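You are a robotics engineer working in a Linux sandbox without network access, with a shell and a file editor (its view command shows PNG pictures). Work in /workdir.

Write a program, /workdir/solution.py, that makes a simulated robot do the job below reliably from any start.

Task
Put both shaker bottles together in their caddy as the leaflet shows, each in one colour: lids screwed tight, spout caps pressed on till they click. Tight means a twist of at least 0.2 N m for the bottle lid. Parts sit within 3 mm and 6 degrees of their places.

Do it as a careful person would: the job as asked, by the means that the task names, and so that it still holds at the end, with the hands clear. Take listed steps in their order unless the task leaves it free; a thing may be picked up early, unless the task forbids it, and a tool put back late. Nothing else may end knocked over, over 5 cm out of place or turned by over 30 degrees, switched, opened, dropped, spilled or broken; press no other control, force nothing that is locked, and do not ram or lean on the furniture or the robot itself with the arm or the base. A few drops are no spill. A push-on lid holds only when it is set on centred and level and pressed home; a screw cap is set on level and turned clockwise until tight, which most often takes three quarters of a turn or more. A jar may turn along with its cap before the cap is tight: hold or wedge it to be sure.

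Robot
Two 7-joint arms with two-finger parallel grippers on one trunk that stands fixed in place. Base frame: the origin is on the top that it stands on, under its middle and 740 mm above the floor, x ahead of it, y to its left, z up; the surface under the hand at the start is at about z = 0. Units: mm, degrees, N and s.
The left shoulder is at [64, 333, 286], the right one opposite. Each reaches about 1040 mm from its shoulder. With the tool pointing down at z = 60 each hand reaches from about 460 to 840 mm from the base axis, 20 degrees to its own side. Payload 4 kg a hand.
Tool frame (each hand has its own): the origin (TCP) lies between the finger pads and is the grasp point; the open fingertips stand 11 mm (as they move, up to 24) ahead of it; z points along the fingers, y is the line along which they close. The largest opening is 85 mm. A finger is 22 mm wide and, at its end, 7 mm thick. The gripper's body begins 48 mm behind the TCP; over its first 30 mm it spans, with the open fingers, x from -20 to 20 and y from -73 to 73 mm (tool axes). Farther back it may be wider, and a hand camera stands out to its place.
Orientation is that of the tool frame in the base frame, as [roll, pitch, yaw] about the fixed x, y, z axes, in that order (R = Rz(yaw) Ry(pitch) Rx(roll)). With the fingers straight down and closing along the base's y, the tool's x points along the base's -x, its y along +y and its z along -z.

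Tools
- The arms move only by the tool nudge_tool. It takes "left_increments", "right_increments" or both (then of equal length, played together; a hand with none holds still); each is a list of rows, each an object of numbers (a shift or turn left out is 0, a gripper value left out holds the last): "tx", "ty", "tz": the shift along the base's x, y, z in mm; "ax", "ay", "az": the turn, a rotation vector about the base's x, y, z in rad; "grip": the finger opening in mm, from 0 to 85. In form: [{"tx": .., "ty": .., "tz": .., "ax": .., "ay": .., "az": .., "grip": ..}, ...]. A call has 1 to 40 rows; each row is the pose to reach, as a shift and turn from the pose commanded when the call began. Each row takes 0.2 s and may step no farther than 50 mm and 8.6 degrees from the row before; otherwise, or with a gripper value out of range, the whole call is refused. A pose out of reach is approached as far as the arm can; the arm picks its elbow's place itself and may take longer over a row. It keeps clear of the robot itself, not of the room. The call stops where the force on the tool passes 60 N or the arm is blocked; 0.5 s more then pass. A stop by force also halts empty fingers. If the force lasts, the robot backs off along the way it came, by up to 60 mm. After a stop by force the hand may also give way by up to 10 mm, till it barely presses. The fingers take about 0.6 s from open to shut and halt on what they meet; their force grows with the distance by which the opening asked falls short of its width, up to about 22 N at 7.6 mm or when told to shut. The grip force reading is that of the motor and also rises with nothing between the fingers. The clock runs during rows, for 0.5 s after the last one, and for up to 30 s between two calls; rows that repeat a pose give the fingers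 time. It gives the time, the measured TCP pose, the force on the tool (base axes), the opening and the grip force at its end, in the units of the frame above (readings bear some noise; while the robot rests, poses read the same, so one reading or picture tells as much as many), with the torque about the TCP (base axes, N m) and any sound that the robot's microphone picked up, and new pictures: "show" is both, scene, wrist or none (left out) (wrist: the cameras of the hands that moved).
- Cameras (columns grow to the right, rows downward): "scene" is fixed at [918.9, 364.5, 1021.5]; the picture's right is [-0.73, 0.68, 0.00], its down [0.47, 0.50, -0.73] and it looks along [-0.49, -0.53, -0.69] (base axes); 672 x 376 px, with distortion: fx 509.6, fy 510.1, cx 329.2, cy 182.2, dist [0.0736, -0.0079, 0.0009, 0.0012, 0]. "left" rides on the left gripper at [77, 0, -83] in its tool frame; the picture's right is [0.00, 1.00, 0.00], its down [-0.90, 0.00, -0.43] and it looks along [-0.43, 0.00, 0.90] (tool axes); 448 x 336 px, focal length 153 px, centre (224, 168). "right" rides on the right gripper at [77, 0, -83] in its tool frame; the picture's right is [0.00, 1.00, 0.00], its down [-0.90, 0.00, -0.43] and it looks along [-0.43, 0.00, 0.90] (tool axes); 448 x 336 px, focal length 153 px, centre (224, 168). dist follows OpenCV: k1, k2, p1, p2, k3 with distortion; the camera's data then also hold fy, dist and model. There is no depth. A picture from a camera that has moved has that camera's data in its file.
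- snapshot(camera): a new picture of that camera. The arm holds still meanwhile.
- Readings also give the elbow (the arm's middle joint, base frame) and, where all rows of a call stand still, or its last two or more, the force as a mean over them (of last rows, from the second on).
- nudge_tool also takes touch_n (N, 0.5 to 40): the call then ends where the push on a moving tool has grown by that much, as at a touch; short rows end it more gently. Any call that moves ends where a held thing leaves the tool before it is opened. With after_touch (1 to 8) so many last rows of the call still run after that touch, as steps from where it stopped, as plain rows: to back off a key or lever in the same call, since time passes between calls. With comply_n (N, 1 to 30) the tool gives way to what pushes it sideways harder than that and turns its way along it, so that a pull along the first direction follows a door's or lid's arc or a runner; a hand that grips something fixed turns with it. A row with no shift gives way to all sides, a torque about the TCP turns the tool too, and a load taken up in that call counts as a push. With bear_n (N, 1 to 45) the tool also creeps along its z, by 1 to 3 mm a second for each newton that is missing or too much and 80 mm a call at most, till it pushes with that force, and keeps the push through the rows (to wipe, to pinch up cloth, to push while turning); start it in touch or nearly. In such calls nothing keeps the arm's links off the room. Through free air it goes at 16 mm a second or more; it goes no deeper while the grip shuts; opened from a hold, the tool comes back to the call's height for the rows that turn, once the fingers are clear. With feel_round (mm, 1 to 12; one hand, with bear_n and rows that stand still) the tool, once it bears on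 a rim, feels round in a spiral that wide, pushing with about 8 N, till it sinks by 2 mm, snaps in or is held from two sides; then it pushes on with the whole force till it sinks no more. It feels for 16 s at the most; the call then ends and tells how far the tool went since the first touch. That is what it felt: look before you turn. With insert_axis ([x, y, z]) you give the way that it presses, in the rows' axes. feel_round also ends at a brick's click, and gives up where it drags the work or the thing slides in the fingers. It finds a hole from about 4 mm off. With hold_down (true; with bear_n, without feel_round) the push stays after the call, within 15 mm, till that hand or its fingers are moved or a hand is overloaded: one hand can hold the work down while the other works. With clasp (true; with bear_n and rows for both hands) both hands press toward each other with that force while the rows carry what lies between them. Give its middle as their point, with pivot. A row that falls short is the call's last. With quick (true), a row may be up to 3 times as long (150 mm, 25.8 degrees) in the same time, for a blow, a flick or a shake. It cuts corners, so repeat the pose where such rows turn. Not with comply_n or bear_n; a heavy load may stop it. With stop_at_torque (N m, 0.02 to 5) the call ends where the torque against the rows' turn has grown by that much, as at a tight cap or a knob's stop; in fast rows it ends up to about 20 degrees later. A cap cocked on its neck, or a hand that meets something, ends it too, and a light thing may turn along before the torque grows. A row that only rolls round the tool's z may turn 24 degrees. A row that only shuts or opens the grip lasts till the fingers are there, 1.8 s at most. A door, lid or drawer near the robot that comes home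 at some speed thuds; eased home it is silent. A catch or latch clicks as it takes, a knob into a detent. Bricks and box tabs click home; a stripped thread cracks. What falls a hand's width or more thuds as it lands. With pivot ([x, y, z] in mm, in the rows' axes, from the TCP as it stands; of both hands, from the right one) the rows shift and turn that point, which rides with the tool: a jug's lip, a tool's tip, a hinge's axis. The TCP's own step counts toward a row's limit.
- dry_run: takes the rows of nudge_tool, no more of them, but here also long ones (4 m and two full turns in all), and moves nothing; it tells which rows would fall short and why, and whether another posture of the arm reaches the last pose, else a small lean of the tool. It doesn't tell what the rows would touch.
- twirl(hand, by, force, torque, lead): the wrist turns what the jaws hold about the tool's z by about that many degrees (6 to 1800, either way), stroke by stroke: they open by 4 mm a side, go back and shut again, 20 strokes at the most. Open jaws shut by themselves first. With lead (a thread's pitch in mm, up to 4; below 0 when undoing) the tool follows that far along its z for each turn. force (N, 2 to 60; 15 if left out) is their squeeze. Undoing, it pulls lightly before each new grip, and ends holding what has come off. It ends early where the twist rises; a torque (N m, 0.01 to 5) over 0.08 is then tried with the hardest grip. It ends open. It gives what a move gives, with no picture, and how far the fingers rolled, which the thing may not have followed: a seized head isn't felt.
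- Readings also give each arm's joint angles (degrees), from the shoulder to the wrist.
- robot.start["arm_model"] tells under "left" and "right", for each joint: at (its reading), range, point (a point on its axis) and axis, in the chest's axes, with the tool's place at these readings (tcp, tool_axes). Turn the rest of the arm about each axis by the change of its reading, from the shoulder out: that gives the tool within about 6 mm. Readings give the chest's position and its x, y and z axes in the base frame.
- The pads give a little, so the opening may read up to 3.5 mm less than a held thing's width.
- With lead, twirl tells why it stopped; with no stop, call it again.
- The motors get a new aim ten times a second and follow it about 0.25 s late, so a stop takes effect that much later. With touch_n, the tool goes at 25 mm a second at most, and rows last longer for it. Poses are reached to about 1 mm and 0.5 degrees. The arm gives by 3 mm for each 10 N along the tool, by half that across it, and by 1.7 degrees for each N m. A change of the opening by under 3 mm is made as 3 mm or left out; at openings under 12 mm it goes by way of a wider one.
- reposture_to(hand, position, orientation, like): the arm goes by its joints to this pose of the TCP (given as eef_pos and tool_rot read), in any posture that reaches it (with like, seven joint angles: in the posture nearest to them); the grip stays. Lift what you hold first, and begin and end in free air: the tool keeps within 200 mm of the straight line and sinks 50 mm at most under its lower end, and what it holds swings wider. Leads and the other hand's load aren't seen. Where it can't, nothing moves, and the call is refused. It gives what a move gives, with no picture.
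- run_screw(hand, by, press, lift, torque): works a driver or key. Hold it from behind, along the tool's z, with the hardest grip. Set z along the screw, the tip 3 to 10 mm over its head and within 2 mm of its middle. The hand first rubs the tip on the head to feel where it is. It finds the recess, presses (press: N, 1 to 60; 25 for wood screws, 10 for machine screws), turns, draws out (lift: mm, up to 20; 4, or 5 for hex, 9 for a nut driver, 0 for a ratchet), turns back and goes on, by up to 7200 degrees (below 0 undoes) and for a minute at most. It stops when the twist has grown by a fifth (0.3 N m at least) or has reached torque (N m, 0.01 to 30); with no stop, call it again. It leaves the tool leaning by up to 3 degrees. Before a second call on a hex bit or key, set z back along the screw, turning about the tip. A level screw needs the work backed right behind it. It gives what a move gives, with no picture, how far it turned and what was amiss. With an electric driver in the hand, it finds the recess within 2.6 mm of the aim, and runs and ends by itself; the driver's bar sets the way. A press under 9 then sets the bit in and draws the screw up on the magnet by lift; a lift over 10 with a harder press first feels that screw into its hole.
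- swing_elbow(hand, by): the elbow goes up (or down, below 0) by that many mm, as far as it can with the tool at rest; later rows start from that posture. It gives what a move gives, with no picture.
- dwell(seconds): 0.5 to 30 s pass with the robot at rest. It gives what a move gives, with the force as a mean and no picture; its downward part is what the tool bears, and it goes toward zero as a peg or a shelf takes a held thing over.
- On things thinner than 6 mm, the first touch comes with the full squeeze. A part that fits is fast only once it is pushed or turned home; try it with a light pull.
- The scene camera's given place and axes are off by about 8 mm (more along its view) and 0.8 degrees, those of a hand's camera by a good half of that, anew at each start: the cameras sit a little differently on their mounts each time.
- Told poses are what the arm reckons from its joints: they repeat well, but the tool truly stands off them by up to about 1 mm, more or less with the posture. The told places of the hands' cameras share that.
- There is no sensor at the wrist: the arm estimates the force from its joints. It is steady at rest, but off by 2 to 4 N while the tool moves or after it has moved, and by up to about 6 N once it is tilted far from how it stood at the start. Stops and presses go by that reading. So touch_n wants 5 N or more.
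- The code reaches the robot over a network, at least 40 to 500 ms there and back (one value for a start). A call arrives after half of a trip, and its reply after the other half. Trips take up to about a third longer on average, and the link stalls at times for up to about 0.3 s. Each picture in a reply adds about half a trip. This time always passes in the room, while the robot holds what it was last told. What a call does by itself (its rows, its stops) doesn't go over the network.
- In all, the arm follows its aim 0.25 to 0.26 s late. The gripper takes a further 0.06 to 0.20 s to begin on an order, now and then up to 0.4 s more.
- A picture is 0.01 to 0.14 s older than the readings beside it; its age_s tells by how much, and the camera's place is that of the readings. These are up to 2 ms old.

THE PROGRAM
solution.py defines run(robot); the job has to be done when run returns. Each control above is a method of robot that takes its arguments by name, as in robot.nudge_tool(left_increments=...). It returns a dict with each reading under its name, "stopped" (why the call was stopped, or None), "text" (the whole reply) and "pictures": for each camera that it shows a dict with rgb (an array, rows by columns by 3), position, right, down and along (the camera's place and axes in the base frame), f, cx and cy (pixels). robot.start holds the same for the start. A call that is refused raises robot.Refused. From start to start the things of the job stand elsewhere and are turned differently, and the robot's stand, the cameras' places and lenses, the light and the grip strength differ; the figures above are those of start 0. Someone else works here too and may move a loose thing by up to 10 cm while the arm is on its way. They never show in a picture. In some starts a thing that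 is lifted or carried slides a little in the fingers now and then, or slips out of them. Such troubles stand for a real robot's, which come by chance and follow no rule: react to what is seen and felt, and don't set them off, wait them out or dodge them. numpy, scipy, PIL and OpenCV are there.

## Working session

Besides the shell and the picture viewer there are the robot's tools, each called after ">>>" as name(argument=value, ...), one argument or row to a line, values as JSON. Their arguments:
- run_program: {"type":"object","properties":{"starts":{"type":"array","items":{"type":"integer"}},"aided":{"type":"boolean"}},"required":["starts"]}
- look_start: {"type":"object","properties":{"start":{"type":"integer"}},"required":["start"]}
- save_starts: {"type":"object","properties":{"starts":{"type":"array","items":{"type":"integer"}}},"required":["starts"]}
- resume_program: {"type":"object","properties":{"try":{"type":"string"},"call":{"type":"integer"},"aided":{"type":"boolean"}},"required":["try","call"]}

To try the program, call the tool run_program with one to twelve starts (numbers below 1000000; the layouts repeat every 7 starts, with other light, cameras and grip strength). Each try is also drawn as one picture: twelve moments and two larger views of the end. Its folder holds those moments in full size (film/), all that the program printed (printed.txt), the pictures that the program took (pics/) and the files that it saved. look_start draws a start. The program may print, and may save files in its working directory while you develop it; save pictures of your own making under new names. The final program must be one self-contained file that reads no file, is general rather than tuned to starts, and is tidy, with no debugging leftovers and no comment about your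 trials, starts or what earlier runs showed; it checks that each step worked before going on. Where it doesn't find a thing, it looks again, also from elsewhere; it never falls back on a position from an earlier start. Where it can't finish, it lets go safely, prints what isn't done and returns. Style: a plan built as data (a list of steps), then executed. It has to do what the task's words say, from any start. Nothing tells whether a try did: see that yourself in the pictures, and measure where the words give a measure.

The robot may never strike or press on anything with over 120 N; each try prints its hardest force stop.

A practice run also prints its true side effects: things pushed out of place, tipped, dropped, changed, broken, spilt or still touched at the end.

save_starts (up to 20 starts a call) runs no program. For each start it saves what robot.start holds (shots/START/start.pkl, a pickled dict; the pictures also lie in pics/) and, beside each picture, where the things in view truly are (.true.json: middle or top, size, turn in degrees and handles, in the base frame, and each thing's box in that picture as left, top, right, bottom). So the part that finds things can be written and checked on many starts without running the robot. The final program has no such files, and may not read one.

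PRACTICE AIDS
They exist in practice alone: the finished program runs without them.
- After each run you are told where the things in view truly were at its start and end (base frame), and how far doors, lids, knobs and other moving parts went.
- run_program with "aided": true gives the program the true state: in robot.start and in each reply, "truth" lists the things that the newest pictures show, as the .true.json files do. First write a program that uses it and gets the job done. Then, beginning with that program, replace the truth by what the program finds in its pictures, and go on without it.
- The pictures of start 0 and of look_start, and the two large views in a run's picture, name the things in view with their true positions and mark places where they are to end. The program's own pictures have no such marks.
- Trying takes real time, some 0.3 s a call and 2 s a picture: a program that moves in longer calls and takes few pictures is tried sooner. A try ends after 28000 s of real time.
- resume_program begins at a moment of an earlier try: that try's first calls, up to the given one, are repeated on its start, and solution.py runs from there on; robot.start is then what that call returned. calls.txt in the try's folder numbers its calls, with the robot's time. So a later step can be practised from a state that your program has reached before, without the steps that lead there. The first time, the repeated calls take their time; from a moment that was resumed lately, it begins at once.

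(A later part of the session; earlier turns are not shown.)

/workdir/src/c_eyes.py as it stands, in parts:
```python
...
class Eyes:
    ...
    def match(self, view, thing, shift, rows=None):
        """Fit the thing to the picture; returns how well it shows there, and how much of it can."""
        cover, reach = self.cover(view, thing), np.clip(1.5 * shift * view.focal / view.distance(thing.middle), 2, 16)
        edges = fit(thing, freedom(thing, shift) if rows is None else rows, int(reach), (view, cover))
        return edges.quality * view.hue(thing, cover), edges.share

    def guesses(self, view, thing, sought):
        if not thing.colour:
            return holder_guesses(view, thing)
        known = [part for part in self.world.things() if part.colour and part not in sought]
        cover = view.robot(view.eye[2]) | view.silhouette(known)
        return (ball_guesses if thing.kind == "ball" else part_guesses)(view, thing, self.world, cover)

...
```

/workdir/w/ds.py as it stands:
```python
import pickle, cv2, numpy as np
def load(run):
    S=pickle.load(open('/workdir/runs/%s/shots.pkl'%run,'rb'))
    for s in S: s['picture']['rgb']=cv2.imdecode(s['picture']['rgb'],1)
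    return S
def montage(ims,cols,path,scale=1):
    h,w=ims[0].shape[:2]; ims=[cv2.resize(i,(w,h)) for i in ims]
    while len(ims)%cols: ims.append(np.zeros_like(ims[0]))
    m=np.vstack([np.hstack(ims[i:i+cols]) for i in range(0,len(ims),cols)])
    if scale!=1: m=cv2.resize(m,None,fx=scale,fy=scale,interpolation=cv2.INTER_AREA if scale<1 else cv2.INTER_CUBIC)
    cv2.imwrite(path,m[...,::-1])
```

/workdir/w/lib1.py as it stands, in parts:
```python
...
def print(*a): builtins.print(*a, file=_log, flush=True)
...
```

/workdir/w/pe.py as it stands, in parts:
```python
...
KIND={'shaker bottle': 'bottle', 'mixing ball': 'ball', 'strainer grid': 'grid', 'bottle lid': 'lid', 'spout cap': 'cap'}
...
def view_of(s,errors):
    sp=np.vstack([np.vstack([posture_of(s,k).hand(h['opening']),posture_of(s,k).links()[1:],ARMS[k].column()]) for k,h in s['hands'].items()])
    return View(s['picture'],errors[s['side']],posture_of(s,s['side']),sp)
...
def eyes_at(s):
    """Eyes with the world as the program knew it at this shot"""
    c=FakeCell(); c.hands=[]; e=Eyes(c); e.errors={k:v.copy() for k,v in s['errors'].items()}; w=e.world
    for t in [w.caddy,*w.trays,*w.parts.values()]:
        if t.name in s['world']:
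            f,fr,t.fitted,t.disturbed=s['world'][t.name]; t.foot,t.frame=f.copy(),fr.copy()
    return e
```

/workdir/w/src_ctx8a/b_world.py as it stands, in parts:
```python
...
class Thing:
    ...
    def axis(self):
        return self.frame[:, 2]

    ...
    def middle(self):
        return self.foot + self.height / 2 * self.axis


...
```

```bash
cd /workdir; sed -n '/STEP 1 /,/not to be seen/p' runs/030_start58/log.txt | cut -c1-220 | head -50; sed -n '/STEP 1 /,/TROUBLE/p' runs/030_start57/log.txt | cut -c1-220 | head -30; cat runs/030_start58/printed.txt | tail -30
```

```text
 125.5 #57 STEP 1 install yellow bottle
 137.6 #58    . nud r 2 [159.6, -687.5, 169.8] [-74.  -0.] F [0.4, -0.1, 0.6] w 71.9 q [-73  18   2 112  -1  49   1]   
 139.0 #59    . nud r 4 [159.6, -687.6, 220.4] [-74.  -0.] F [1.1, 0.5, 0.1] w 72.5 q [-72  14   2 108  -1  58   1]   
 141.7 #60    . rep r 0 [376.9, -507.3, 229.6] [-29.   5.] F [0.9, -0.6, 1.3] w 71.9 q [-31  16  -1 103   0  66   0]   
 144.5 #61    . rep r 0 [401.6, -233.6, 241.7] [15. 10.] F [-0.7, -1.2, 0.4] w 71.9 q [15 18  0 99  0 73  0]   
 147.2 #62    . rep r 0 [228.9, -27.8, 255.6] [60. 15.] F [-0.2, -1.0, 0.7] w 71.9 q [59 19 -2 95  0 81 -1]   
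 148.6 #63    . nud r 4 [229.3, -27.5, 181.0] [60. 15.] F [0.4, -0.6, 0.7] w 71.9 q [ 59  25  -3 102   1  68  -2]   
 148.6 #64 look yellow bottle 0.73 1.0 [-0.1 -0.8  0. ]
 148.6 #64 LOOK True yellow bottle err [-0.1 -0.4  0. ] tilt 0/0.0 
 150.6 #65    . nud r 6 [228.6, -27.6, 126.4] [60. 15.] F [0.7, -0.3, 0.6] w 71.9 q [ 58  30  -3 106   1  59  -2]   
 150.6 #66 look yellow bottle 0.81 1.0 [-0.4 -0.6  0. ]
 150.6 #66 LOOK True yellow bottle err [-0.5 -1.   0. ] tilt 0/0.0 
 151.8 #67    . nud r 2 [229.0, -29.7, 126.7] [60. 15.] F [0.7, -1.0, 0.3] w 71.9 q [ 58  30  -3 106   1  59  -2]   
 152.8 #68    . nud r 2 [228.3, -28.3, 125.5] [60. 15.] F [0.6, -1.3, 0.8] w 71.9 q [ 58  30  -3 106   1  59  -2]   
 153.8 #69    . nud r 2 [228.6, -29.4, 125.5] [60. 15.] F [0.7, -1.3, -0.3] w 71.9 q [ 58  30  -3 107   1  59  -2]   
 157.7 #70    . nud r 16 [228.1, -29.2, 78.9] [60. 15.] F [-0.2, -0.3, 0.4] w 71.9 q [ 59  35  -2 109   1  51  -2] {'touch_n': 6}  
 159.8 #71    . nud r 2 [228.2, -29.0, 79.1] [60. 15.] F [-0.3, -0.2, 0.4] w 50.8 q [ 59  35  -2 109   1  51  -1]   
 161.7 #72    . nud r 8 [228.3, -28.7, 190.9] [60. 15.] F [0.5, -0.7, 0.4] w 0.0 q [ 59  24  -2 102   1  69  -2]  stopped in row 7 (right hand): the held thing left the tool; the commanded pose is now the measured one 
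 161.7 #72 TROUBLE the yellow bottle has slipped out of the fingers
 164.6 #73    . rep r 0 [418.3, -253.4, 245.7] [12. 10.] F [1.0, 0.8, -0.2] w 0.0 q [11 19 -1 96  0 75  0]   
 167.5 #74    . rep r 0 [364.0, -555.1, 304.4] [-37.   5.] F [-0.2, 0.7, 0.1] w 0.0 q [-36  14   1  91   0  80   0]   
 170.6 #75    . rep r 0 [93.4, -708.5, 365.0] [-85.  -0.] F [0.3, -0.6, -0.1] w 0.0 q [-85   9   1  86   0  85   0]   
 171.8 #76    . nud r 3 [92.9, -708.3, 340.0] [-85.  -0.] F [-0.3, -0.5, 0.8] w 0.0 q [-84   9   1  90   0  80   0]   
 171.8 #76 STEP 1 install yellow bottle
 174.0 #77    . rep l 0 [386.6, 132.6, 299.4] [-55.   0.] F [0.4, 1.3, 0.3] w 85.3 q [30 11 -1 96  0 74 24]   
 176.1 #78    . rep l 0 [236.4, -5.7, 260.4] [250.   0.] F [-0.5, 1.1, 0.1] w 85.3 q [ 60  13  -2 101   1  66  47]   
 177.1 #79    . nud l 2 [236.9, -5.5, 260.3] [250.   0.] F [-0.6, 1.2, -0.2] w 85.3 q [ 60  13  -2 101   0  66  47]   
 182.9 #81    . rep l 0 [204.9, -20.0, 259.9] [-20.  -0.] F [-0.3, 1.0, -0.5] w 85.3 q [ 68  12   0 102   0  66 -47]   
 183.8 #82    . nud l 2 [205.0, -20.0, 259.9] [-20.  -0.] F [-0.3, 1.0, -0.5] w 85.3 q [ 68  12   0 102   0  66 -47]   
 187.5 #84    . rep l 0 [378.1, 117.9, 299.2] [-10.   0.] F [-1.2, 0.4, -0.3] w 85.3 q [ 35  11   2  96  -1  73 -23]   
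 189.9 #85    . rep l 0 [439.9, 330.3, 339.5] [ 0. -0.] F [-1.3, 0.1, -0.3] w 85.3 q [ 1  9  2 90  0 80  0]   
 190.9 #86    . nud l 2 [439.9, 329.6, 340.6] [ 0. -0.] F [-1.1, 0.3, -0.1] w 85.3 q [ 1  9  2 90  0 80  0]   
 193.9 #87    . rep r 0 [357.2, -540.9, 312.9] [-51.  -0.] F [0.3, 0.1, 0.7] w 0.0 q [-36   8  -1  96   0  75 -16]   
 196.9 #88    . rep r 0 [397.0, -244.2, 286.1] [-18.  -0.] F [-0.4, 0.0, 0.2] w 0.0 q [ 11   7  -4 103   1  70 -32]   
 199.8 #89    . rep r 0 [204.0, -35.9, 260.2] [16. -0.] F [0.4, -0.2, 0.4] w 0.0 q [ 60   6  -4 109   1  65 -49]   
 200.8 #90    . nud r 2 [204.2, -35.9, 260.2] [16. -0.] F [0.6, -0.4, 0.2] w 0.0 q [ 60   6  -4 109   0  65 -49]   
 206.6 #92    . rep r 0 [235.1, -53.1, 259.8] [106.   0.] F [-0.3, -0.6, 0.9] w 0.0 q [ 54   6  -4 109   0  64  48]   
 207.6 #93    . nud r 2 [235.0, -53.1, 259.8] [106.   0.] F [-0.2, -0.6, 1.0] w 0.0 q [ 54   6  -4 109   0  64  48]   
 211.1 #95    . rep r 0 [402.4, -268.7, 285.9] [42. -0.] F [0.6, -1.1, 1.0] w 0.0 q [ 10   7   0 103   0  70  32]   
 213.9 #96    . rep r 0 [349.9, -552.2, 312.9] [-22.  -0.] F [1.0, 1.1, 0.6] w 0.0 q [-37   8   1  97   0  75  16]   
 216.8 #97    . rep r 0 [92.4, -708.2, 339.6] [-85.  -0.] F [-0.4, 0.3, 0.5] w 0.0 q [-83   9   3  90  -1  80   1]   
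 217.8 #98    . nud r 2 [94.0, -709.1, 340.6] [-85.   0.] F [0.2, -0.7, -0.1] w 0.0 q [-82  10   3  90   0  81   0]   
 220.1 #99    . rep l 0 [363.3, 126.9, 335.0] [-34.  -0.] F [-0.7, 1.1, -0.3] w 85.3 q [30  8 -4 93  1 79  0]   
 222.3 #100    . rep l 0 [193.3, 6.8, 329.3] [-68.   0.] F [-1.3, 0.6, -0.4] w 85.3 q [64  6 -4 96  1 78  0]   
 223.3 #101    . nud l 2 [194.3, 6.6, 330.4] [-68.   0.] F [-1.3, 0.1, -0.5] w 85.3 q [64  6 -4 96  0 78  0]   
 225.8 #103    . rep l 0 [347.0, 129.8, 329.8] [-35.  -0.] F [-0.2, 0.4, -0.2] w 85.3 q [35  6  1 96  0 78  1]   
 227.9 #104    . rep l 0 [409.3, 315.0, 330.1] [-2.  0.] F [0.4, 0.6, 0.4] w 85.3 q [ 4  6  2 96  0 78  0]   
 228.9 #105    . nud l 2 [409.7, 314.5, 330.1] [-2. -0.] F [0.3, 0.7, -0.1] w 85.3 q [ 4  6  2 96  0 78  0]   
 230.8 #107    . nud l 2 [440.6, 329.8, 339.5] [-0. -0.] F [-0.7, 1.5, -0.3] w 85.3 q [ 3  9  4 90 -1 80  1]   
 231.8 #108    . nud l 2 [440.2, 330.4, 340.5] [-0. -0.] F [-0.5, 1.2, -0.7] w 85.3 q [ 3  9  4 90 -1 80  1]   
 122.7 #55 STEP 1 install yellow bottle
 133.9 #56    . nud r 2 [197.4, -29.5, 170.1] [65. -0.] F [-0.5, -0.6, -2.2] w 71.9 q [ 65  14   0 119   0  47   0]   
 136.8 #57    . rep r 0 [381.7, -212.1, 173.0] [18.  7.] F [-0.8, -0.2, -2.5] w 71.9 q [ 20  20   1 111  -1  57   0]   
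 139.6 #58    . rep r 0 [379.6, -478.7, 176.4] [-28.  15.] F [0.2, 0.3, 0.0] w 71.9 q [-25  25   2 102  -2  67  -1]   
 142.4 #59    . rep r 0 [182.8, -670.3, 182.1] [-75.  22.] F [0.1, 0.2, -1.5] w 72.5 q [-71  31   1  93  -2  78  -2]   
 143.5 #60    . nud r 2 [183.4, -670.1, 182.1] [-75.  22.] F [0.4, -0.1, -0.4] w 71.9 q [-71  31   1  93  -2  78  -2]   
 143.5 #61 look yellow bottle 0.33 1.0 [-5.  -6.6  0. ]
 143.5 #61 LOOK True yellow bottle err [-1.9  8.2  0. ] tilt 0/0.0 
 145.4 #62    . nud r 2 [183.4, -670.1, 182.0] [-75.  22.] F [0.4, 0.2, -0.2] w 71.9 q [-71  31   1  93  -2  78  -2]   
 146.3 #63    . nud r 1 [177.9, -677.0, 182.2] [-75.  22.] F [0.9, 0.4, -1.2] w 71.9 q [-71  32   2  92  -2  78  -2]   
 147.4 #64    . nud r 2 [178.0, -676.7, 183.5] [-75.  22.] F [0.2, 0.1, -1.3] w 72.5 q [-71  32   2  92  -2  78  -2]   
 147.4 #65 look yellow bottle 0.67 1.0 [ 1.4 -7.7  0. ]
 147.4 #65 LOOK True yellow bottle err [-0.6  0.5  0. ] tilt 0/0.0 
 149.6 #66    . nud r 6 [179.2, -685.0, 126.5] [-75.  22.] F [-1.0, -0.3, -2.2] w 71.9 q [-71  37   2  94  -2  71  -1]   
 149.6 #67 look yellow bottle 0.68 1.0 [-0.1  0.9  0. ]
 149.6 #67 LOOK True yellow bottle err [-0.6  1.3  0. ] tilt 0/0.0 
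 151.1 #68    . nud r 2 [180.1, -683.8, 127.8] [-75.  22.] F [-0.8, -0.8, -1.5] w 72.5 q [-71  37   2  94  -2  71  -1]   
 152.2 #69    . nud r 2 [179.2, -683.5, 127.0] [-75.  22.] F [0.2, -0.5, -2.0] w 71.9 q [-71  37   2  94  -2  71  -1]   
 156.3 #70    . nud r 17 [179.2, -683.6, 78.8] [-75.  22.] F [-0.2, 0.3, -2.0] w 71.9 q [-71  42   2  97  -2  64   0] {'touch_n': 6}  
 158.3 #71    . nud r 2 [179.6, -684.1, 79.0] [-75.  22.] F [-0.3, 0.7, -1.5] w 49.3 q [-71  42   2  97  -2  64   0]   
 159.8 #72    . nud r 8 [179.3, -683.7, 150.4] [-75.  22.] F [0.1, -0.8, -2.0] w 0.0 q [-70  35   3  93  -2  74  -1]  stopped in row 5 (right hand): the held thing left the tool; the commanded pose is now the measured on
 159.8 #72 TROUBLE the yellow bottle has slipped out of the fingers
 162.9 #74 STEP 1 install yellow bottle
 166.2 #75    . rep r 0 [190.6, -660.6, 259.8] [244.   0.] F [0.1, 0.0, 0.0] w 0.0 q [-67  10   2 105   0  66 -47]   
 167.3 #76    . nud r 2 [190.2, -661.5, 259.7] [243.  -0.] F [-0.1, -0.7, -0.8] w 0.0 q [-67  10   2 105   0  65 -48]   
 173.3 #78    . rep r 0 [156.9, -673.0, 259.5] [-27.  -0.] F [-0.5, 0.2, -2.4] w 0.0 q [-74  10   0 105   0  65  48]   
 174.4 #79    . nud r 2 [156.3, -672.5, 260.6] [-26.   0.] F [0.0, -0.3, -1.7] w 0.0 q [-74  10   0 105   0  66  48]   
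 174.4 #80 found yellow bottle 0.69 [ 179.7 -683.5    3.5] [ 0. -0.  1.]
 174.4 #80 SEARCH True yellow bottle err [0.3 0.8 0. ] tilt 0/0.0 [ 180.3 -684.2    4. ] [0.0, 0.0, 1.0] False
 177.6 #81    . nud r 2 [156.3, -672.5, 260.6] [-26.   0.] F [0.0, -0.1, -1.6] w 71.9 q [-74  10   0 105   0  66  48]   
Mishap: the yellow bottle has slipped out of the fingers
Mishap: the yellow bottle is not to be seen
Mishap: the yellow bottle is not to be seen
Mishap: the yellow bottle is not to be seen
Mishap: the yellow bottle is not to be seen
Mishap: the yellow bottle is not to be seen
Mishap: the yellow bottle is not to be seen
Mishap: the yellow bottle is not to be seen
NOT DONE stand the bottles in the caddy
```

View /workdir/runs/030_start58/film.png

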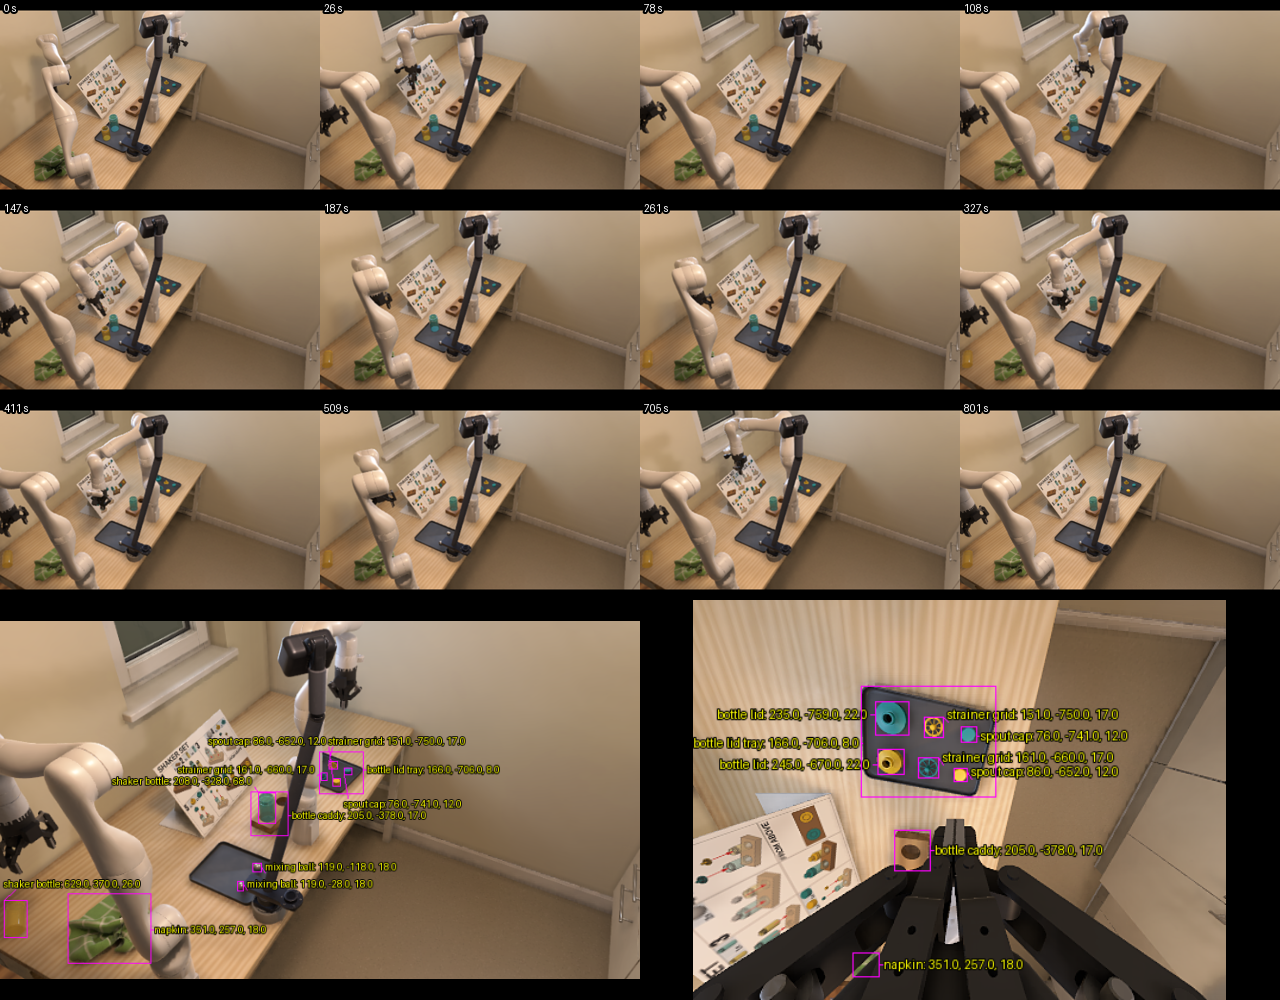

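```bash
cd /workdir; for d in runs/02[4-9]_* runs/030_*; do if ! grep -q "DROP" $d/log.txt; then echo -n "$(basename $d) "; grep -c "TROUBLE.*slipped" $d/log.txt; fi; done | awk '{n++; if($2>0)print} END{print n}'; grep -l "left the tool" runs/*/log.txt | while read f; do echo $f $(grep -c DROP $f) $(grep -c "TROUBLE.*slipped" $f); done; cd w; cat > x4.py <<'E'
from pe import *
S=load('030_start58')
ss=[s for s in S if 75<s['call']<122]
ims=[]
for s in ss:
    e=eyes_at(s); v=view_of(s,e.errors); p=e.world.parts['bottle','yellow']; p.disturbed=True
    out=[]
    for g in e.guesses(v,p,[p]):
        q,sh=e.match(v,g,8); out.append((round(q,2),round(sh,2),g.middle.round().tolist(),g.axis.round(1).tolist()))
    print(s['side'],s['call'],sorted(out,reverse=True)[:2]); ims.append(s['picture']['rgb'])
montage(ims,4,'a.png',0.8)
E
python x4.py
```

```text
025_start31 1
026_start35 026_start36 026_start37 026_start38 027_start30 0
030_start57 1
030_start58 1
37
runs/025_start31/log.txt 0 1
runs/030_start57/log.txt 0 1
runs/030_start58/log.txt 0 1
left 80 [(np.float64(0.41), np.float64(0.29), [632.0, 370.0, 30.0], [1.0, 0.2, -0.2])]
left 83 []
right 91 [(np.float64(0.0), np.float64(1.0), [302.0, 242.0, 25.0], [-0.2, 1.0, -0.0]), (np.float64(0.0), np.float64(1.0), [302.0, 241.0, 25.0], [0.2, -1.0, 0.0])]
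right 94 []
left 102 [(np.float64(0.77), np.float64(1.0), [632.0, 374.0, 25.0], [0.8, -0.6, 0.0]), (np.float64(0.73), np.float64(1.0), [632.0, 373.0, 25.0], [0.7, -0.7, 0.0])]
left 106 [(np.float64(0.8), np.float64(0.46), [634.0, 369.0, 25.0], [0.8, -0.6, 0.0]), (np.float64(0.78), np.float64(0.47), [634.0, 369.0, 25.0], [0.8, -0.6, 0.0])]
right 113 []
right 117 []
right 121 [(np.float64(0.48), np.float64(1.0), [617.0, 364.0, 30.0], [-0.4, 0.9, -0.2]), (np.float64(0.39), np.float64(1.0), [623.0, 377.0, 25.0], [1.0, -0.3, -0.0])]grep: runs/026_start35/log.txt: No such file or directory
grep: runs/026_start35/log.txt: No such file or directory
grep: runs/026_start36/log.txt: No such file or directory
grep: runs/026_start36/log.txt: No such file or directory
grep: runs/026_start37/log.txt: No such file or directory
grep: runs/026_start37/log.txt: No such file or directory
grep: runs/026_start38/log.txt: No such file or directory
grep: runs/026_start38/log.txt: No such file or directory
```

View /workdir/w/a.png

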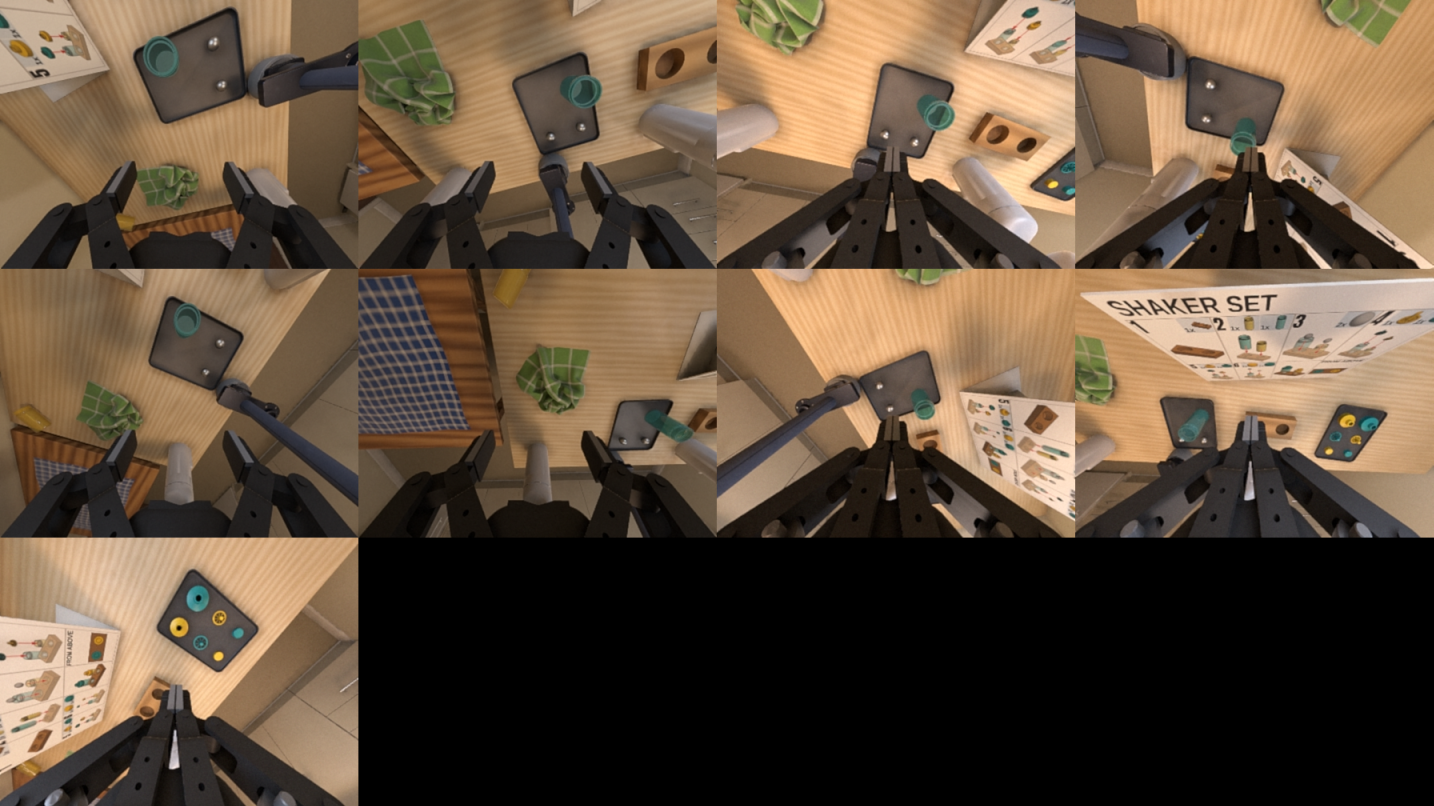

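```bash
cd /workdir; sed -n '/STEP 1 /,/STEP 2 /p' runs/030_start62/log.txt | cut -c1-200 | awk 'NR<40 || NR>88' | head -120
```

```text
 114.2 #54 STEP 1 install yellow bottle
 125.1 #55    . nud r 2 [232.9, -36.5, 169.9] [59.  0.] F [-2.0, 0.2, -1.1] w 72.0 q [ 59  15   0 118   0  48   0]   
 127.7 #56    . rep r 0 [401.5, -236.0, 172.5] [14.  7.] F [-1.9, 2.0, -1.3] w 72.4 q [ 15  21   0 108  -1  58   0]   
 130.4 #57    . rep r 0 [381.6, -504.8, 176.3] [-30.  15.] F [-2.3, 1.8, -1.6] w 72.0 q [-28  27   1  99  -1  69   0]   
 133.1 #58    . rep r 0 [172.3, -689.5, 181.9] [-75.  22.] F [-1.0, 0.9, -2.4] w 72.0 q [-73  33   1  90  -1  79  -1]   
 134.0 #59    . nud r 2 [173.0, -689.4, 182.0] [-75.  22.] F [-1.1, 0.9, -2.3] w 72.4 q [-72  33   1  90  -1  79  -1]   
 134.0 #60 look yellow bottle 0.68 1.0 [-0.2  1.1  0. ]
 134.0 #60 LOOK True yellow bottle err [-0.4  1.1  0. ] tilt 0/0.0 
 135.9 #61    . nud r 6 [173.4, -687.6, 128.0] [-75.  22.] F [-1.6, 0.9, -0.6] w 72.0 q [-72  37   2  94  -2  71   0]   
 135.9 #62 look yellow bottle 0.68 1.0 [ 0.2 -0.7  0. ]
 135.9 #62 LOOK True yellow bottle err [-0.2  0.4  0. ] tilt 0/0.0 
 137.0 #63    . nud r 2 [172.4, -688.8, 127.2] [-75.  22.] F [-1.5, 1.8, -1.2] w 72.0 q [-72  37   2  94  -2  71   0]   
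 141.0 #64    . nud r 17 [172.8, -688.9, 78.8] [-75.  22.] F [-2.7, 1.3, -0.7] w 72.0 q [-72  42   2  96  -2  64   0] {'touch_n': 6}  
 142.8 #65    . nud r 2 [172.9, -689.0, 79.0] [-75.  22.] F [-2.6, 1.3, -0.7] w 49.3 q [-72  42   2  96  -2  64   0]   
 145.1 #66    . nud r 8 [172.8, -688.4, 203.6] [-75.  22.] F [-2.1, 1.3, -2.2] w 49.3 q [-71  31   3  88  -2  82   0]   
 150.0 #67    . nud r 22 [183.4, -310.4, 199.6] [15. 22.] F [-0.6, -0.2, -1.0] w 49.3 q [-21   4 -34 131   3  68   0]   
 151.2 #68    . nud r 3 [182.9, -309.9, 173.2] [15. 22.] F [-2.9, 0.6, -0.7] w 49.3 q [-19   8 -34 134   5  61  -3]   
 151.2 #69 load yellow bottle [(np.float64(0.71), [0.3, 0.5, 0.9], np.float64(0.0)), (np.float64(0.73), [-0.0, 0.5, 1.3], np.float64(-0.3)), (np.float64(0.7), [-0.1, 0.5, 1.0], np.float64(-0.4))]
 151.2 #69 look caddy 0.76 0.97 [0.3 0.4 0. ]
 151.2 #69 LOOK True caddy err [0.5 0.2 0. ] tilt 0/0.0 yaw -0.4 | HELD yellow bottle err [-0.4 -0.4 -0.7] tilt 0/0.2
 152.4 #70    . nud r 3 [212.9, -301.5, 173.5] [15. 22.] F [-2.8, 0.8, -1.4] w 49.3 q [-20  13 -37 129   7  63  -8]   
 154.0 #71    . nud r 5 [211.7, -302.1, 116.9] [15. 22.] F [-2.8, 1.2, -1.6] w 49.3 q [-15  22 -34 135  14  50 -15]   
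 154.9 #72    . nud r 2 [212.8, -301.0, 116.8] [15. 22.] F [-3.5, 0.8, -2.0] w 49.3 q [-14  22 -34 135  14  50 -15]   
 155.9 #73    . nud r 2 [212.7, -301.8, 117.3] [15. 22.] F [-3.5, 1.0, -2.3] w 49.3 q [-14  22 -33 134  14  50 -16]   
 158.0 #74    . nud r 12 [212.8, -300.8, 100.0] [15. 22.] F [-2.3, 1.3, -0.7] w 49.3 q [-12  25 -32 136  16  46 -18] {'touch_n': 7.0} stopped in row 8 (right hand): the force on the tool changed by as
 159.0 #75    . nud r 7 [212.9, -300.7, 100.0] [15. 22.] F [-1.6, 1.3, -0.4] w 49.3 q [-12  25 -32 136  16  46 -18] {'touch_n': 7.0} stopped in row 2 (right hand): the force on the tool changed by as 
 159.0 #75 lower yellow bottle [0. 0. 0.] short 14.1
 159.9 #76    . nud r 2 [212.3, -300.9, 105.0] [15. 22.] F [-1.9, 1.0, -3.1] w 49.3 q [-13  24 -32 135  15  47 -17]   
 160.9 #77    . nud r 2 [213.1, -301.0, 117.2] [15. 22.] F [-2.4, 0.2, -1.8] w 49.3 q [-14  22 -33 134  13  50 -15]   
 163.0 #78    . nud r 12 [213.0, -300.9, 100.2] [15. 22.] F [-2.2, 1.6, 0.6] w 49.3 q [-12  25 -32 136  16  46 -17] {'touch_n': 7.0} stopped in row 8 (right hand): the force on the tool changed by as 
 164.0 #79    . nud r 7 [213.1, -300.7, 100.2] [15. 22.] F [-2.3, 1.1, 0.0] w 49.3 q [-12  25 -32 136  16  46 -17] {'touch_n': 7.0} stopped in row 2 (right hand): the force on the tool changed by as m
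 164.0 #79 lower yellow bottle [1.  0.8 0. ] short 14.3
 165.0 #80    . nud r 2 [213.7, -300.8, 105.2] [15. 22.] F [-2.8, 1.4, -2.1] w 49.3 q [-13  24 -32 135  15  47 -16]   
 165.9 #81    . nud r 2 [212.1, -300.3, 116.8] [15. 22.] F [-1.3, 1.5, -2.6] w 49.3 q [-14  22 -33 135  13  50 -15]   
 168.1 #82    . nud r 12 [211.9, -300.7, 100.1] [15. 22.] F [-2.1, 2.0, -0.4] w 49.3 q [-12  25 -31 136  15  46 -17] {'touch_n': 7.0} stopped in row 8 (right hand): the force on the tool changed by as
 169.1 #83    . nud r 7 [212.2, -300.5, 100.1] [15. 22.] F [-1.8, 2.4, 0.0] w 49.3 q [-12  25 -31 136  15  46 -17] {'touch_n': 7.0} stopped in row 2 (right hand): the force on the tool changed by as m
 169.1 #83 lower yellow bottle [-0.2  1.3  0. ] short 14.2
 170.1 #84    . nud r 2 [211.6, -300.5, 105.3] [15. 22.] F [-1.7, 2.5, -3.1] w 49.3 q [-12  24 -32 136  15  47 -16]   
 171.0 #85    . nud r 2 [211.2, -300.8, 116.6] [15. 22.] F [-0.6, 2.9, -2.3] w 49.3 q [-14  22 -33 135  13  50 -15]   
 221.2 #126    . nud r 2 [215.2, -300.3, 116.5] [15. 22.] F [-3.0, -0.2, -0.6] w 49.3 q [-12  22 -30 134  12  50 -13]   
 223.4 #127    . nud r 12 [215.7, -300.4, 99.9] [15. 22.] F [-3.4, 2.3, 0.5] w 49.3 q [-10  24 -28 135  14  46 -14] {'touch_n': 7.0} stopped in row 8 (right hand): the force on the tool changed by as 
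 224.4 #128    . nud r 6 [215.7, -300.4, 99.9] [15. 22.] F [-3.5, 1.8, 0.3] w 49.3 q [-10  24 -28 135  14  46 -14] {'touch_n': 7.0} stopped in row 2 (right hand): the force on the tool changed by as m
 224.4 #128 lower yellow bottle [2.5 0.8 0. ] short 14.0
 225.4 #129    . nud r 2 [215.6, -300.3, 104.8] [15. 22.] F [-3.3, 2.1, -2.4] w 49.3 q [-11  24 -28 135  13  47 -14]   
 225.4 #129 TROUBLE the yellow bottle does not go into its place
 226.6 #130    . nud r 3 [215.3, -300.2, 129.7] [15. 22.] F [-2.4, 1.7, -3.9] w 49.3 q [-13  19 -30 133  10  52 -11]   
 231.3 #131    . nud r 21 [223.2, -671.1, 123.7] [-75.  22.] F [-2.5, 1.2, -1.4] w 49.7 q [-65  38   4  94  -5  71  -5]   
 232.3 #132    . nud r 2 [224.1, -669.9, 124.6] [-75.  22.] F [-2.7, 0.4, -1.5] w 49.7 q [-65  37   3  94  -5  70  -5]   
 234.7 #133    . nud r 17 [224.3, -669.5, 103.6] [-75.  22.] F [-1.9, 0.5, -0.1] w 49.7 q [-66  39   2  95  -4  67  -5] {'touch_n': 5} stopped in row 9 (right hand): the force on the tool changed by a
 235.7 #134    . nud r 10 [224.3, -669.5, 103.6] [-75.  22.] F [-1.8, 0.5, -0.1] w 49.7 q [-66  39   2  95  -4  67  -5] {'touch_n': 5} stopped in row 2 (right hand): the force on the tool changed by a
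 237.0 #135    . nud r 2 [224.3, -669.5, 103.6] [-75.  22.] F [-1.8, 0.4, -0.3] w 62.6 q [-66  39   2  95  -4  67  -5]   
 239.2 #136    . nud r 8 [224.4, -669.7, 163.7] [-75.  22.] F [-2.1, 0.1, -1.0] w 62.6 q [-65  34   2  92  -4  76  -6]   
 241.0 #137    . rep r 0 [92.8, -708.4, 340.4] [-85.  -0.] F [-0.7, 0.5, -1.3] w 62.6 q [-83   9   3  90   0  81   1]   
 242.0 #138    . nud r 2 [93.3, -708.5, 340.0] [-85.   0.] F [-0.7, 0.8, -1.6] w 62.6 q [-82  10   3  90   0  81   1]   
 242.0 #138 STEP 1 install yellow bottle
 245.2 #139    . rep r 0 [232.0, -646.0, 259.7] [251.   0.] F [-2.1, -0.1, -0.4] w 62.6 q [-63  10  -1 104   0  66 -48]   
 246.1 #140    . nud r 2 [230.5, -647.2, 260.2] [251.   0.] F [-1.5, 0.8, -0.6] w 62.6 q [-63  10  -1 104   0  65 -47]   
 251.8 #142    . rep r 0 [199.4, -661.7, 260.1] [-20.  -0.] F [-1.1, 2.4, -1.2] w 62.6 q [-67  10   0 105   0  65  48]   
 252.8 #143    . nud r 2 [199.5, -661.9, 259.9] [-19.   0.] F [-1.2, 1.6, -1.4] w 62.6 q [-67  10   0 104   0  66  48]   
 252.8 #144 found yellow bottle 0.7 [ 217.4 -653.9    3.7] [-0. -0.  1.]
 252.8 #144 SEARCH True yellow bottle err [ 0.3 -0.3  0. ] tilt 0/0.0 [ 217.3 -654.3    4. ] [0.0, 0.0, 1.0] False
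 255.3 #145    . nud r 2 [199.4, -661.9, 259.7] [-19.   0.] F [-1.3, 1.6, -1.4] w 72.7 q [-67  10   0 104   0  66  48]   
 258.4 #146    . rep r 0 [217.5, -654.3, 182.0] [-60.  22.] F [-2.4, 1.1, 1.6] w 72.7 q [-62  31   2  93   0  78   4]   
 259.3 #147    . nud r 2 [217.5, -654.3, 182.1] [-60.  22.] F [-2.2, 1.1, 1.7] w 72.7 q [-62  31   2  93   0  78   4]   
 259.3 #148 look yellow bottle 0.64 1.0 [-0.6  0.4  0. ]
 259.3 #148 doubt ball for the yellow bottle 0.0 1.0
 259.3 #148 LOOK True yellow bottle err [-0.3  0.1  0. ] tilt 0/0.0 
 261.3 #149    . nud r 6 [216.5, -654.1, 127.7] [-60.  22.] F [-2.1, 0.6, 0.9] w 72.7 q [-62  36   2  97   0  69   4]   
 261.3 #150 look yellow bottle 0.61 1.0 [-0.1 -0.2  0. ]
 261.3 #150 doubt ball for the yellow bottle 0.0 1.0
 261.3 #150 LOOK True yellow bottle err [-0.3 -0.   0. ] tilt 0/0.0 
 262.5 #151    . nud r 2 [216.5, -654.1, 127.9] [-60.  22.] F [-2.1, 0.6, 0.9] w 72.7 q [-62  36   2  97   0  69   4]   
 266.4 #152    . nud r 17 [217.0, -654.5, 78.5] [-60.  22.] F [-1.8, 0.5, 1.1] w 72.7 q [-62  40   2  99   0  62   4] {'touch_n': 6}  
 268.3 #153    . nud r 2 [217.0, -654.6, 78.5] [-60.  22.] F [-1.9, 0.3, 1.3] w 50.8 q [-62  40   2  99   0  62   4]   
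 269.7 #154    . nud r 4 [216.9, -653.8, 128.5] [-60.  22.] F [-1.4, -0.9, -2.6] w 50.8 q [-62  35   2  97   0  69   4]   
 274.1 #155    . nud r 19 [183.4, -310.5, 173.6] [15. 22.] F [-1.2, 0.9, -1.3] w 50.8 q [-15   8 -29 134   4  61  -2]   
 275.0 #156    . nud r 2 [184.3, -309.5, 173.2] [15. 22.] F [-1.9, 0.9, -1.1] w 50.8 q [-15   8 -29 134   4  61  -3]   
 275.0 #157 load yellow bottle [(np.float64(0.71), [0.5, 0.4, 0.5], np.float64(0.0)), (np.float64(0.7), [0.3, 0.3, 0.7], np.float64(-0.3)), (np.float64(0.69), [0.2, 0.4, 0.4], np.float64(-0.2))]
 275.0 #157 look caddy 0.75 0.97 [2.4 1.3 0. ]
 275.0 #157 LOOK True caddy err [-0.1 -0.5  0. ] tilt 0/0.0 yaw 0.0 | HELD yellow bottle err [-0.1 -0.1 -1. ] tilt 1/0.3
 276.3 #158    . nud r 3 [215.6, -300.2, 173.0] [15. 22.] F [-3.3, 1.6, -1.5] w 50.8 q [-13  12 -29 129   6  62  -6]   
 277.9 #159    . nud r 5 [214.0, -300.4, 116.2] [15. 22.] F [-2.6, 2.4, -0.8] w 50.8 q [-11  21 -29 134  12  49 -12]   
 278.8 #160    . nud r 2 [215.8, -300.3, 116.2] [15. 22.] F [-3.1, 2.2, -0.8] w 50.8 q [-11  22 -29 134  12  50 -12]   
 281.9 #161    . nud r 12 [215.5, -301.1, 84.4] [15. 22.] F [-2.1, 1.7, 1.1] w 50.8 q [ -8  27 -26 136  16  42 -16] {'touch_n': 7.0} stopped in row 12 (right hand): the force on the tool changed by as
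 283.1 #162    . nud r 2 [215.6, -300.7, 84.4] [15. 22.] F [-2.3, 1.3, 0.6] w 50.8 q [ -8  27 -26 136  16  42 -16] {'touch_n': 7.0} stopped in row 2 (right hand): the force on the tool changed by as m
 283.1 #162 lower yellow bottle [0. 0. 0.] short -0.8
 284.3 #163    . nud r 2 [215.6, -300.7, 84.4] [15. 22.] F [-2.4, 1.0, 0.0] w 62.6 q [ -8  27 -26 136  16  42 -16]   
 286.0 #164    . nud r 6 [215.8, -301.0, 169.4] [15. 22.] F [-2.1, 1.0, -1.8] w 62.6 q [-14  12 -30 130   6  62  -6]   
 287.4 #165    . nud r 2 [215.8, -301.0, 169.4] [15. 22.] F [-2.2, 1.1, -1.7] w 85.0 q [-14  12 -30 130   6  62  -6]   
 289.5 #166    . rep r 0 [157.7, -316.4, 169.3] [15. 22.] F [-1.3, 1.3, -1.1] w 85.0 q [  7   4  -5 139   2  60   2]   
 290.4 #167    . nud r 2 [157.8, -316.6, 169.3] [15. 22.] F [-1.7, 1.4, -1.5] w 85.0 q [  6   3  -4 140   2  59   3]   
 290.4 #168 look yellow bottle 0.86 1.0 [1.  0.4 0. ]
 290.4 #168 LOOK True yellow bottle err [0.  0.5 0. ] tilt 0/0.0 
 290.4 #168 STEP 2 install teal bottle
```

```bash
cd /workdir/w; python - <<'E'
from pe import *
S=load('030_start62')
ss=[s for s in S if s['call'] in (60,62,69,141,144,157)]
for s in ss:
    print(s['call'],[(t['name'][:9],t['centre'],t['tilt']) for t in s['truth'] if 'size' in t and t['name'] in('mixing ball','bottle caddy','shaker bottle','bottle tray')], [t['name'] for t in s['truth'] if 'size' in t and t['name'] not in KIND])
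    print('    ',{k:v[0].round().tolist() for k,v in s['world'].items() if 'ball' in k})
montage([s['picture']['rgb'] for s in ss],3,'a.png',1.2)
E
sed -n 1,400p ../runs/030_start62/log.txt | grep "#7[45] \|#12[78] " | cut -c1-700
```

```text
60 [('bottle ca', [200.0, -351.0, 17.0], 0), ('shaker bo', [172.0, -599.0, 62.0], 0), ('mixing ba', [282.0, -597.0, 18.0], 0), ('shaker bo', [173.0, -689.0, 52.0], 0), ('mixing ba', [283.0, -687.0, 18.0], 0), ('bottle tr', [222.0, -643.0, 8.0], 0)] ['bottle caddy', 'bottle tray']
     {'ball for the yellow bottle': [282.0, -600.0, 4.0], 'ball for the teal bottle': [283.0, -688.0, 4.0]}
62 [('bottle ca', [200.0, -351.0, 17.0], 0), ('shaker bo', [172.0, -599.0, 62.0], 0), ('mixing ba', [282.0, -597.0, 18.0], 0), ('shaker bo', [173.0, -689.0, 52.0], 0), ('mixing ba', [283.0, -687.0, 18.0], 0), ('bottle tr', [222.0, -643.0, 8.0], 0)] ['bottle caddy', 'bottle tray']
     {'ball for the yellow bottle': [282.0, -600.0, 4.0], 'ball for the teal bottle': [283.0, -688.0, 4.0]}
69 [('bottle ca', [200.0, -351.0, 17.0], 0), ('shaker bo', [172.0, -599.0, 62.0], 0), ('mixing ba', [282.0, -597.0, 18.0], 0), ('shaker bo', [183.0, -310.0, 146.0], 0), ('mixing ba', [283.0, -687.0, 18.0], 0), ('bottle tr', [222.0, -643.0, 8.0], 0)] ['bottle caddy', 'shaker leaflet', 'bottle lid tray', 'bottle tray']
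     {'ball for the yellow bottle': [282.0, -600.0, 4.0], 'ball for the teal bottle': [283.0, -688.0, 4.0]}
141 [('bottle ca', [203.0, -349.0, 17.0], 0), ('shaker bo', [172.0, -599.0, 62.0], 0), ('mixing ba', [321.0, -712.0, 18.0], 110), ('shaker bo', [217.0, -654.0, 52.0], 0), ('mixing ba', [283.0, -688.0, 18.0], 0), ('bottle tr', [222.0, -643.0, 8.0], 0)] ['bottle caddy', 'bottle tray']
     {'ball for the yellow bottle': [282.0, -600.0, 4.0], 'ball for the teal bottle': [283.0, -688.0, 4.0]}
144 [('bottle ca', [203.0, -349.0, 17.0], 0), ('shaker bo', [172.0, -599.0, 62.0], 0), ('mixing ba', [321.0, -712.0, 18.0], 110), ('shaker bo', [217.0, -654.0, 52.0], 0), ('mixing ba', [283.0, -688.0, 18.0], 0), ('bottle tr', [222.0, -643.0, 8.0], 0)] ['bottle caddy', 'bottle tray']
     {'ball for the yellow bottle': [282.0, -600.0, 4.0], 'ball for the teal bottle': [283.0, -688.0, 4.0]}
157 [('bottle ca', [203.0, -349.0, 17.0], 0), ('shaker bo', [172.0, -599.0, 62.0], 0), ('mixing ba', [321.0, -712.0, 18.0], 110), ('shaker bo', [184.0, -310.0, 147.0], 1), ('mixing ba', [283.0, -688.0, 18.0], 0), ('bottle tr', [222.0, -643.0, 8.0], 0)] ['bottle caddy', 'shaker leaflet', 'bottle lid tray', 'bottle tray']
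     {'ball for the yellow bottle': [282.0, -600.0, 4.0], 'ball for the teal bottle': [286.0, -688.0, 4.0]}
 158.0 #74    . nud r 12 [212.8, -300.8, 100.0] [15. 22.] F [-2.3, 1.3, -0.7] w 49.3 q [-12  25 -32 136  16  46 -18] {'touch_n': 7.0} stopped in row 8 (right hand): the force on the tool changed by as much as was asked; the commanded pose now l 
 159.0 #75    . nud r 7 [212.9, -300.7, 100.0] [15. 22.] F [-1.6, 1.3, -0.4] w 49.3 q [-12  25 -32 136  16  46 -18] {'touch_n': 7.0} stopped in row 2 (right hand): the force on the tool changed by as much as was asked; the commanded pose now l 
 159.0 #75 lower yellow bottle [0. 0. 0.] short 14.1
 223.4 #127    . nud r 12 [215.7, -300.4, 99.9] [15. 22.] F [-3.4, 2.3, 0.5] w 49.3 q [-10  24 -28 135  14  46 -14] {'touch_n': 7.0} stopped in row 8 (right hand): the force on the tool changed by as much as was asked; the commanded pose now l 
 224.4 #128    . nud r 6 [215.7, -300.4, 99.9] [15. 22.] F [-3.5, 1.8, 0.3] w 49.3 q [-10  24 -28 135  14  46 -14] {'touch_n': 7.0} stopped in row 2 (right hand): the force on the tool changed by as much as was asked; the commanded pose now l 
 224.4 #128 lower yellow bottle [2.5 0.8 0. ] short 14.0
```

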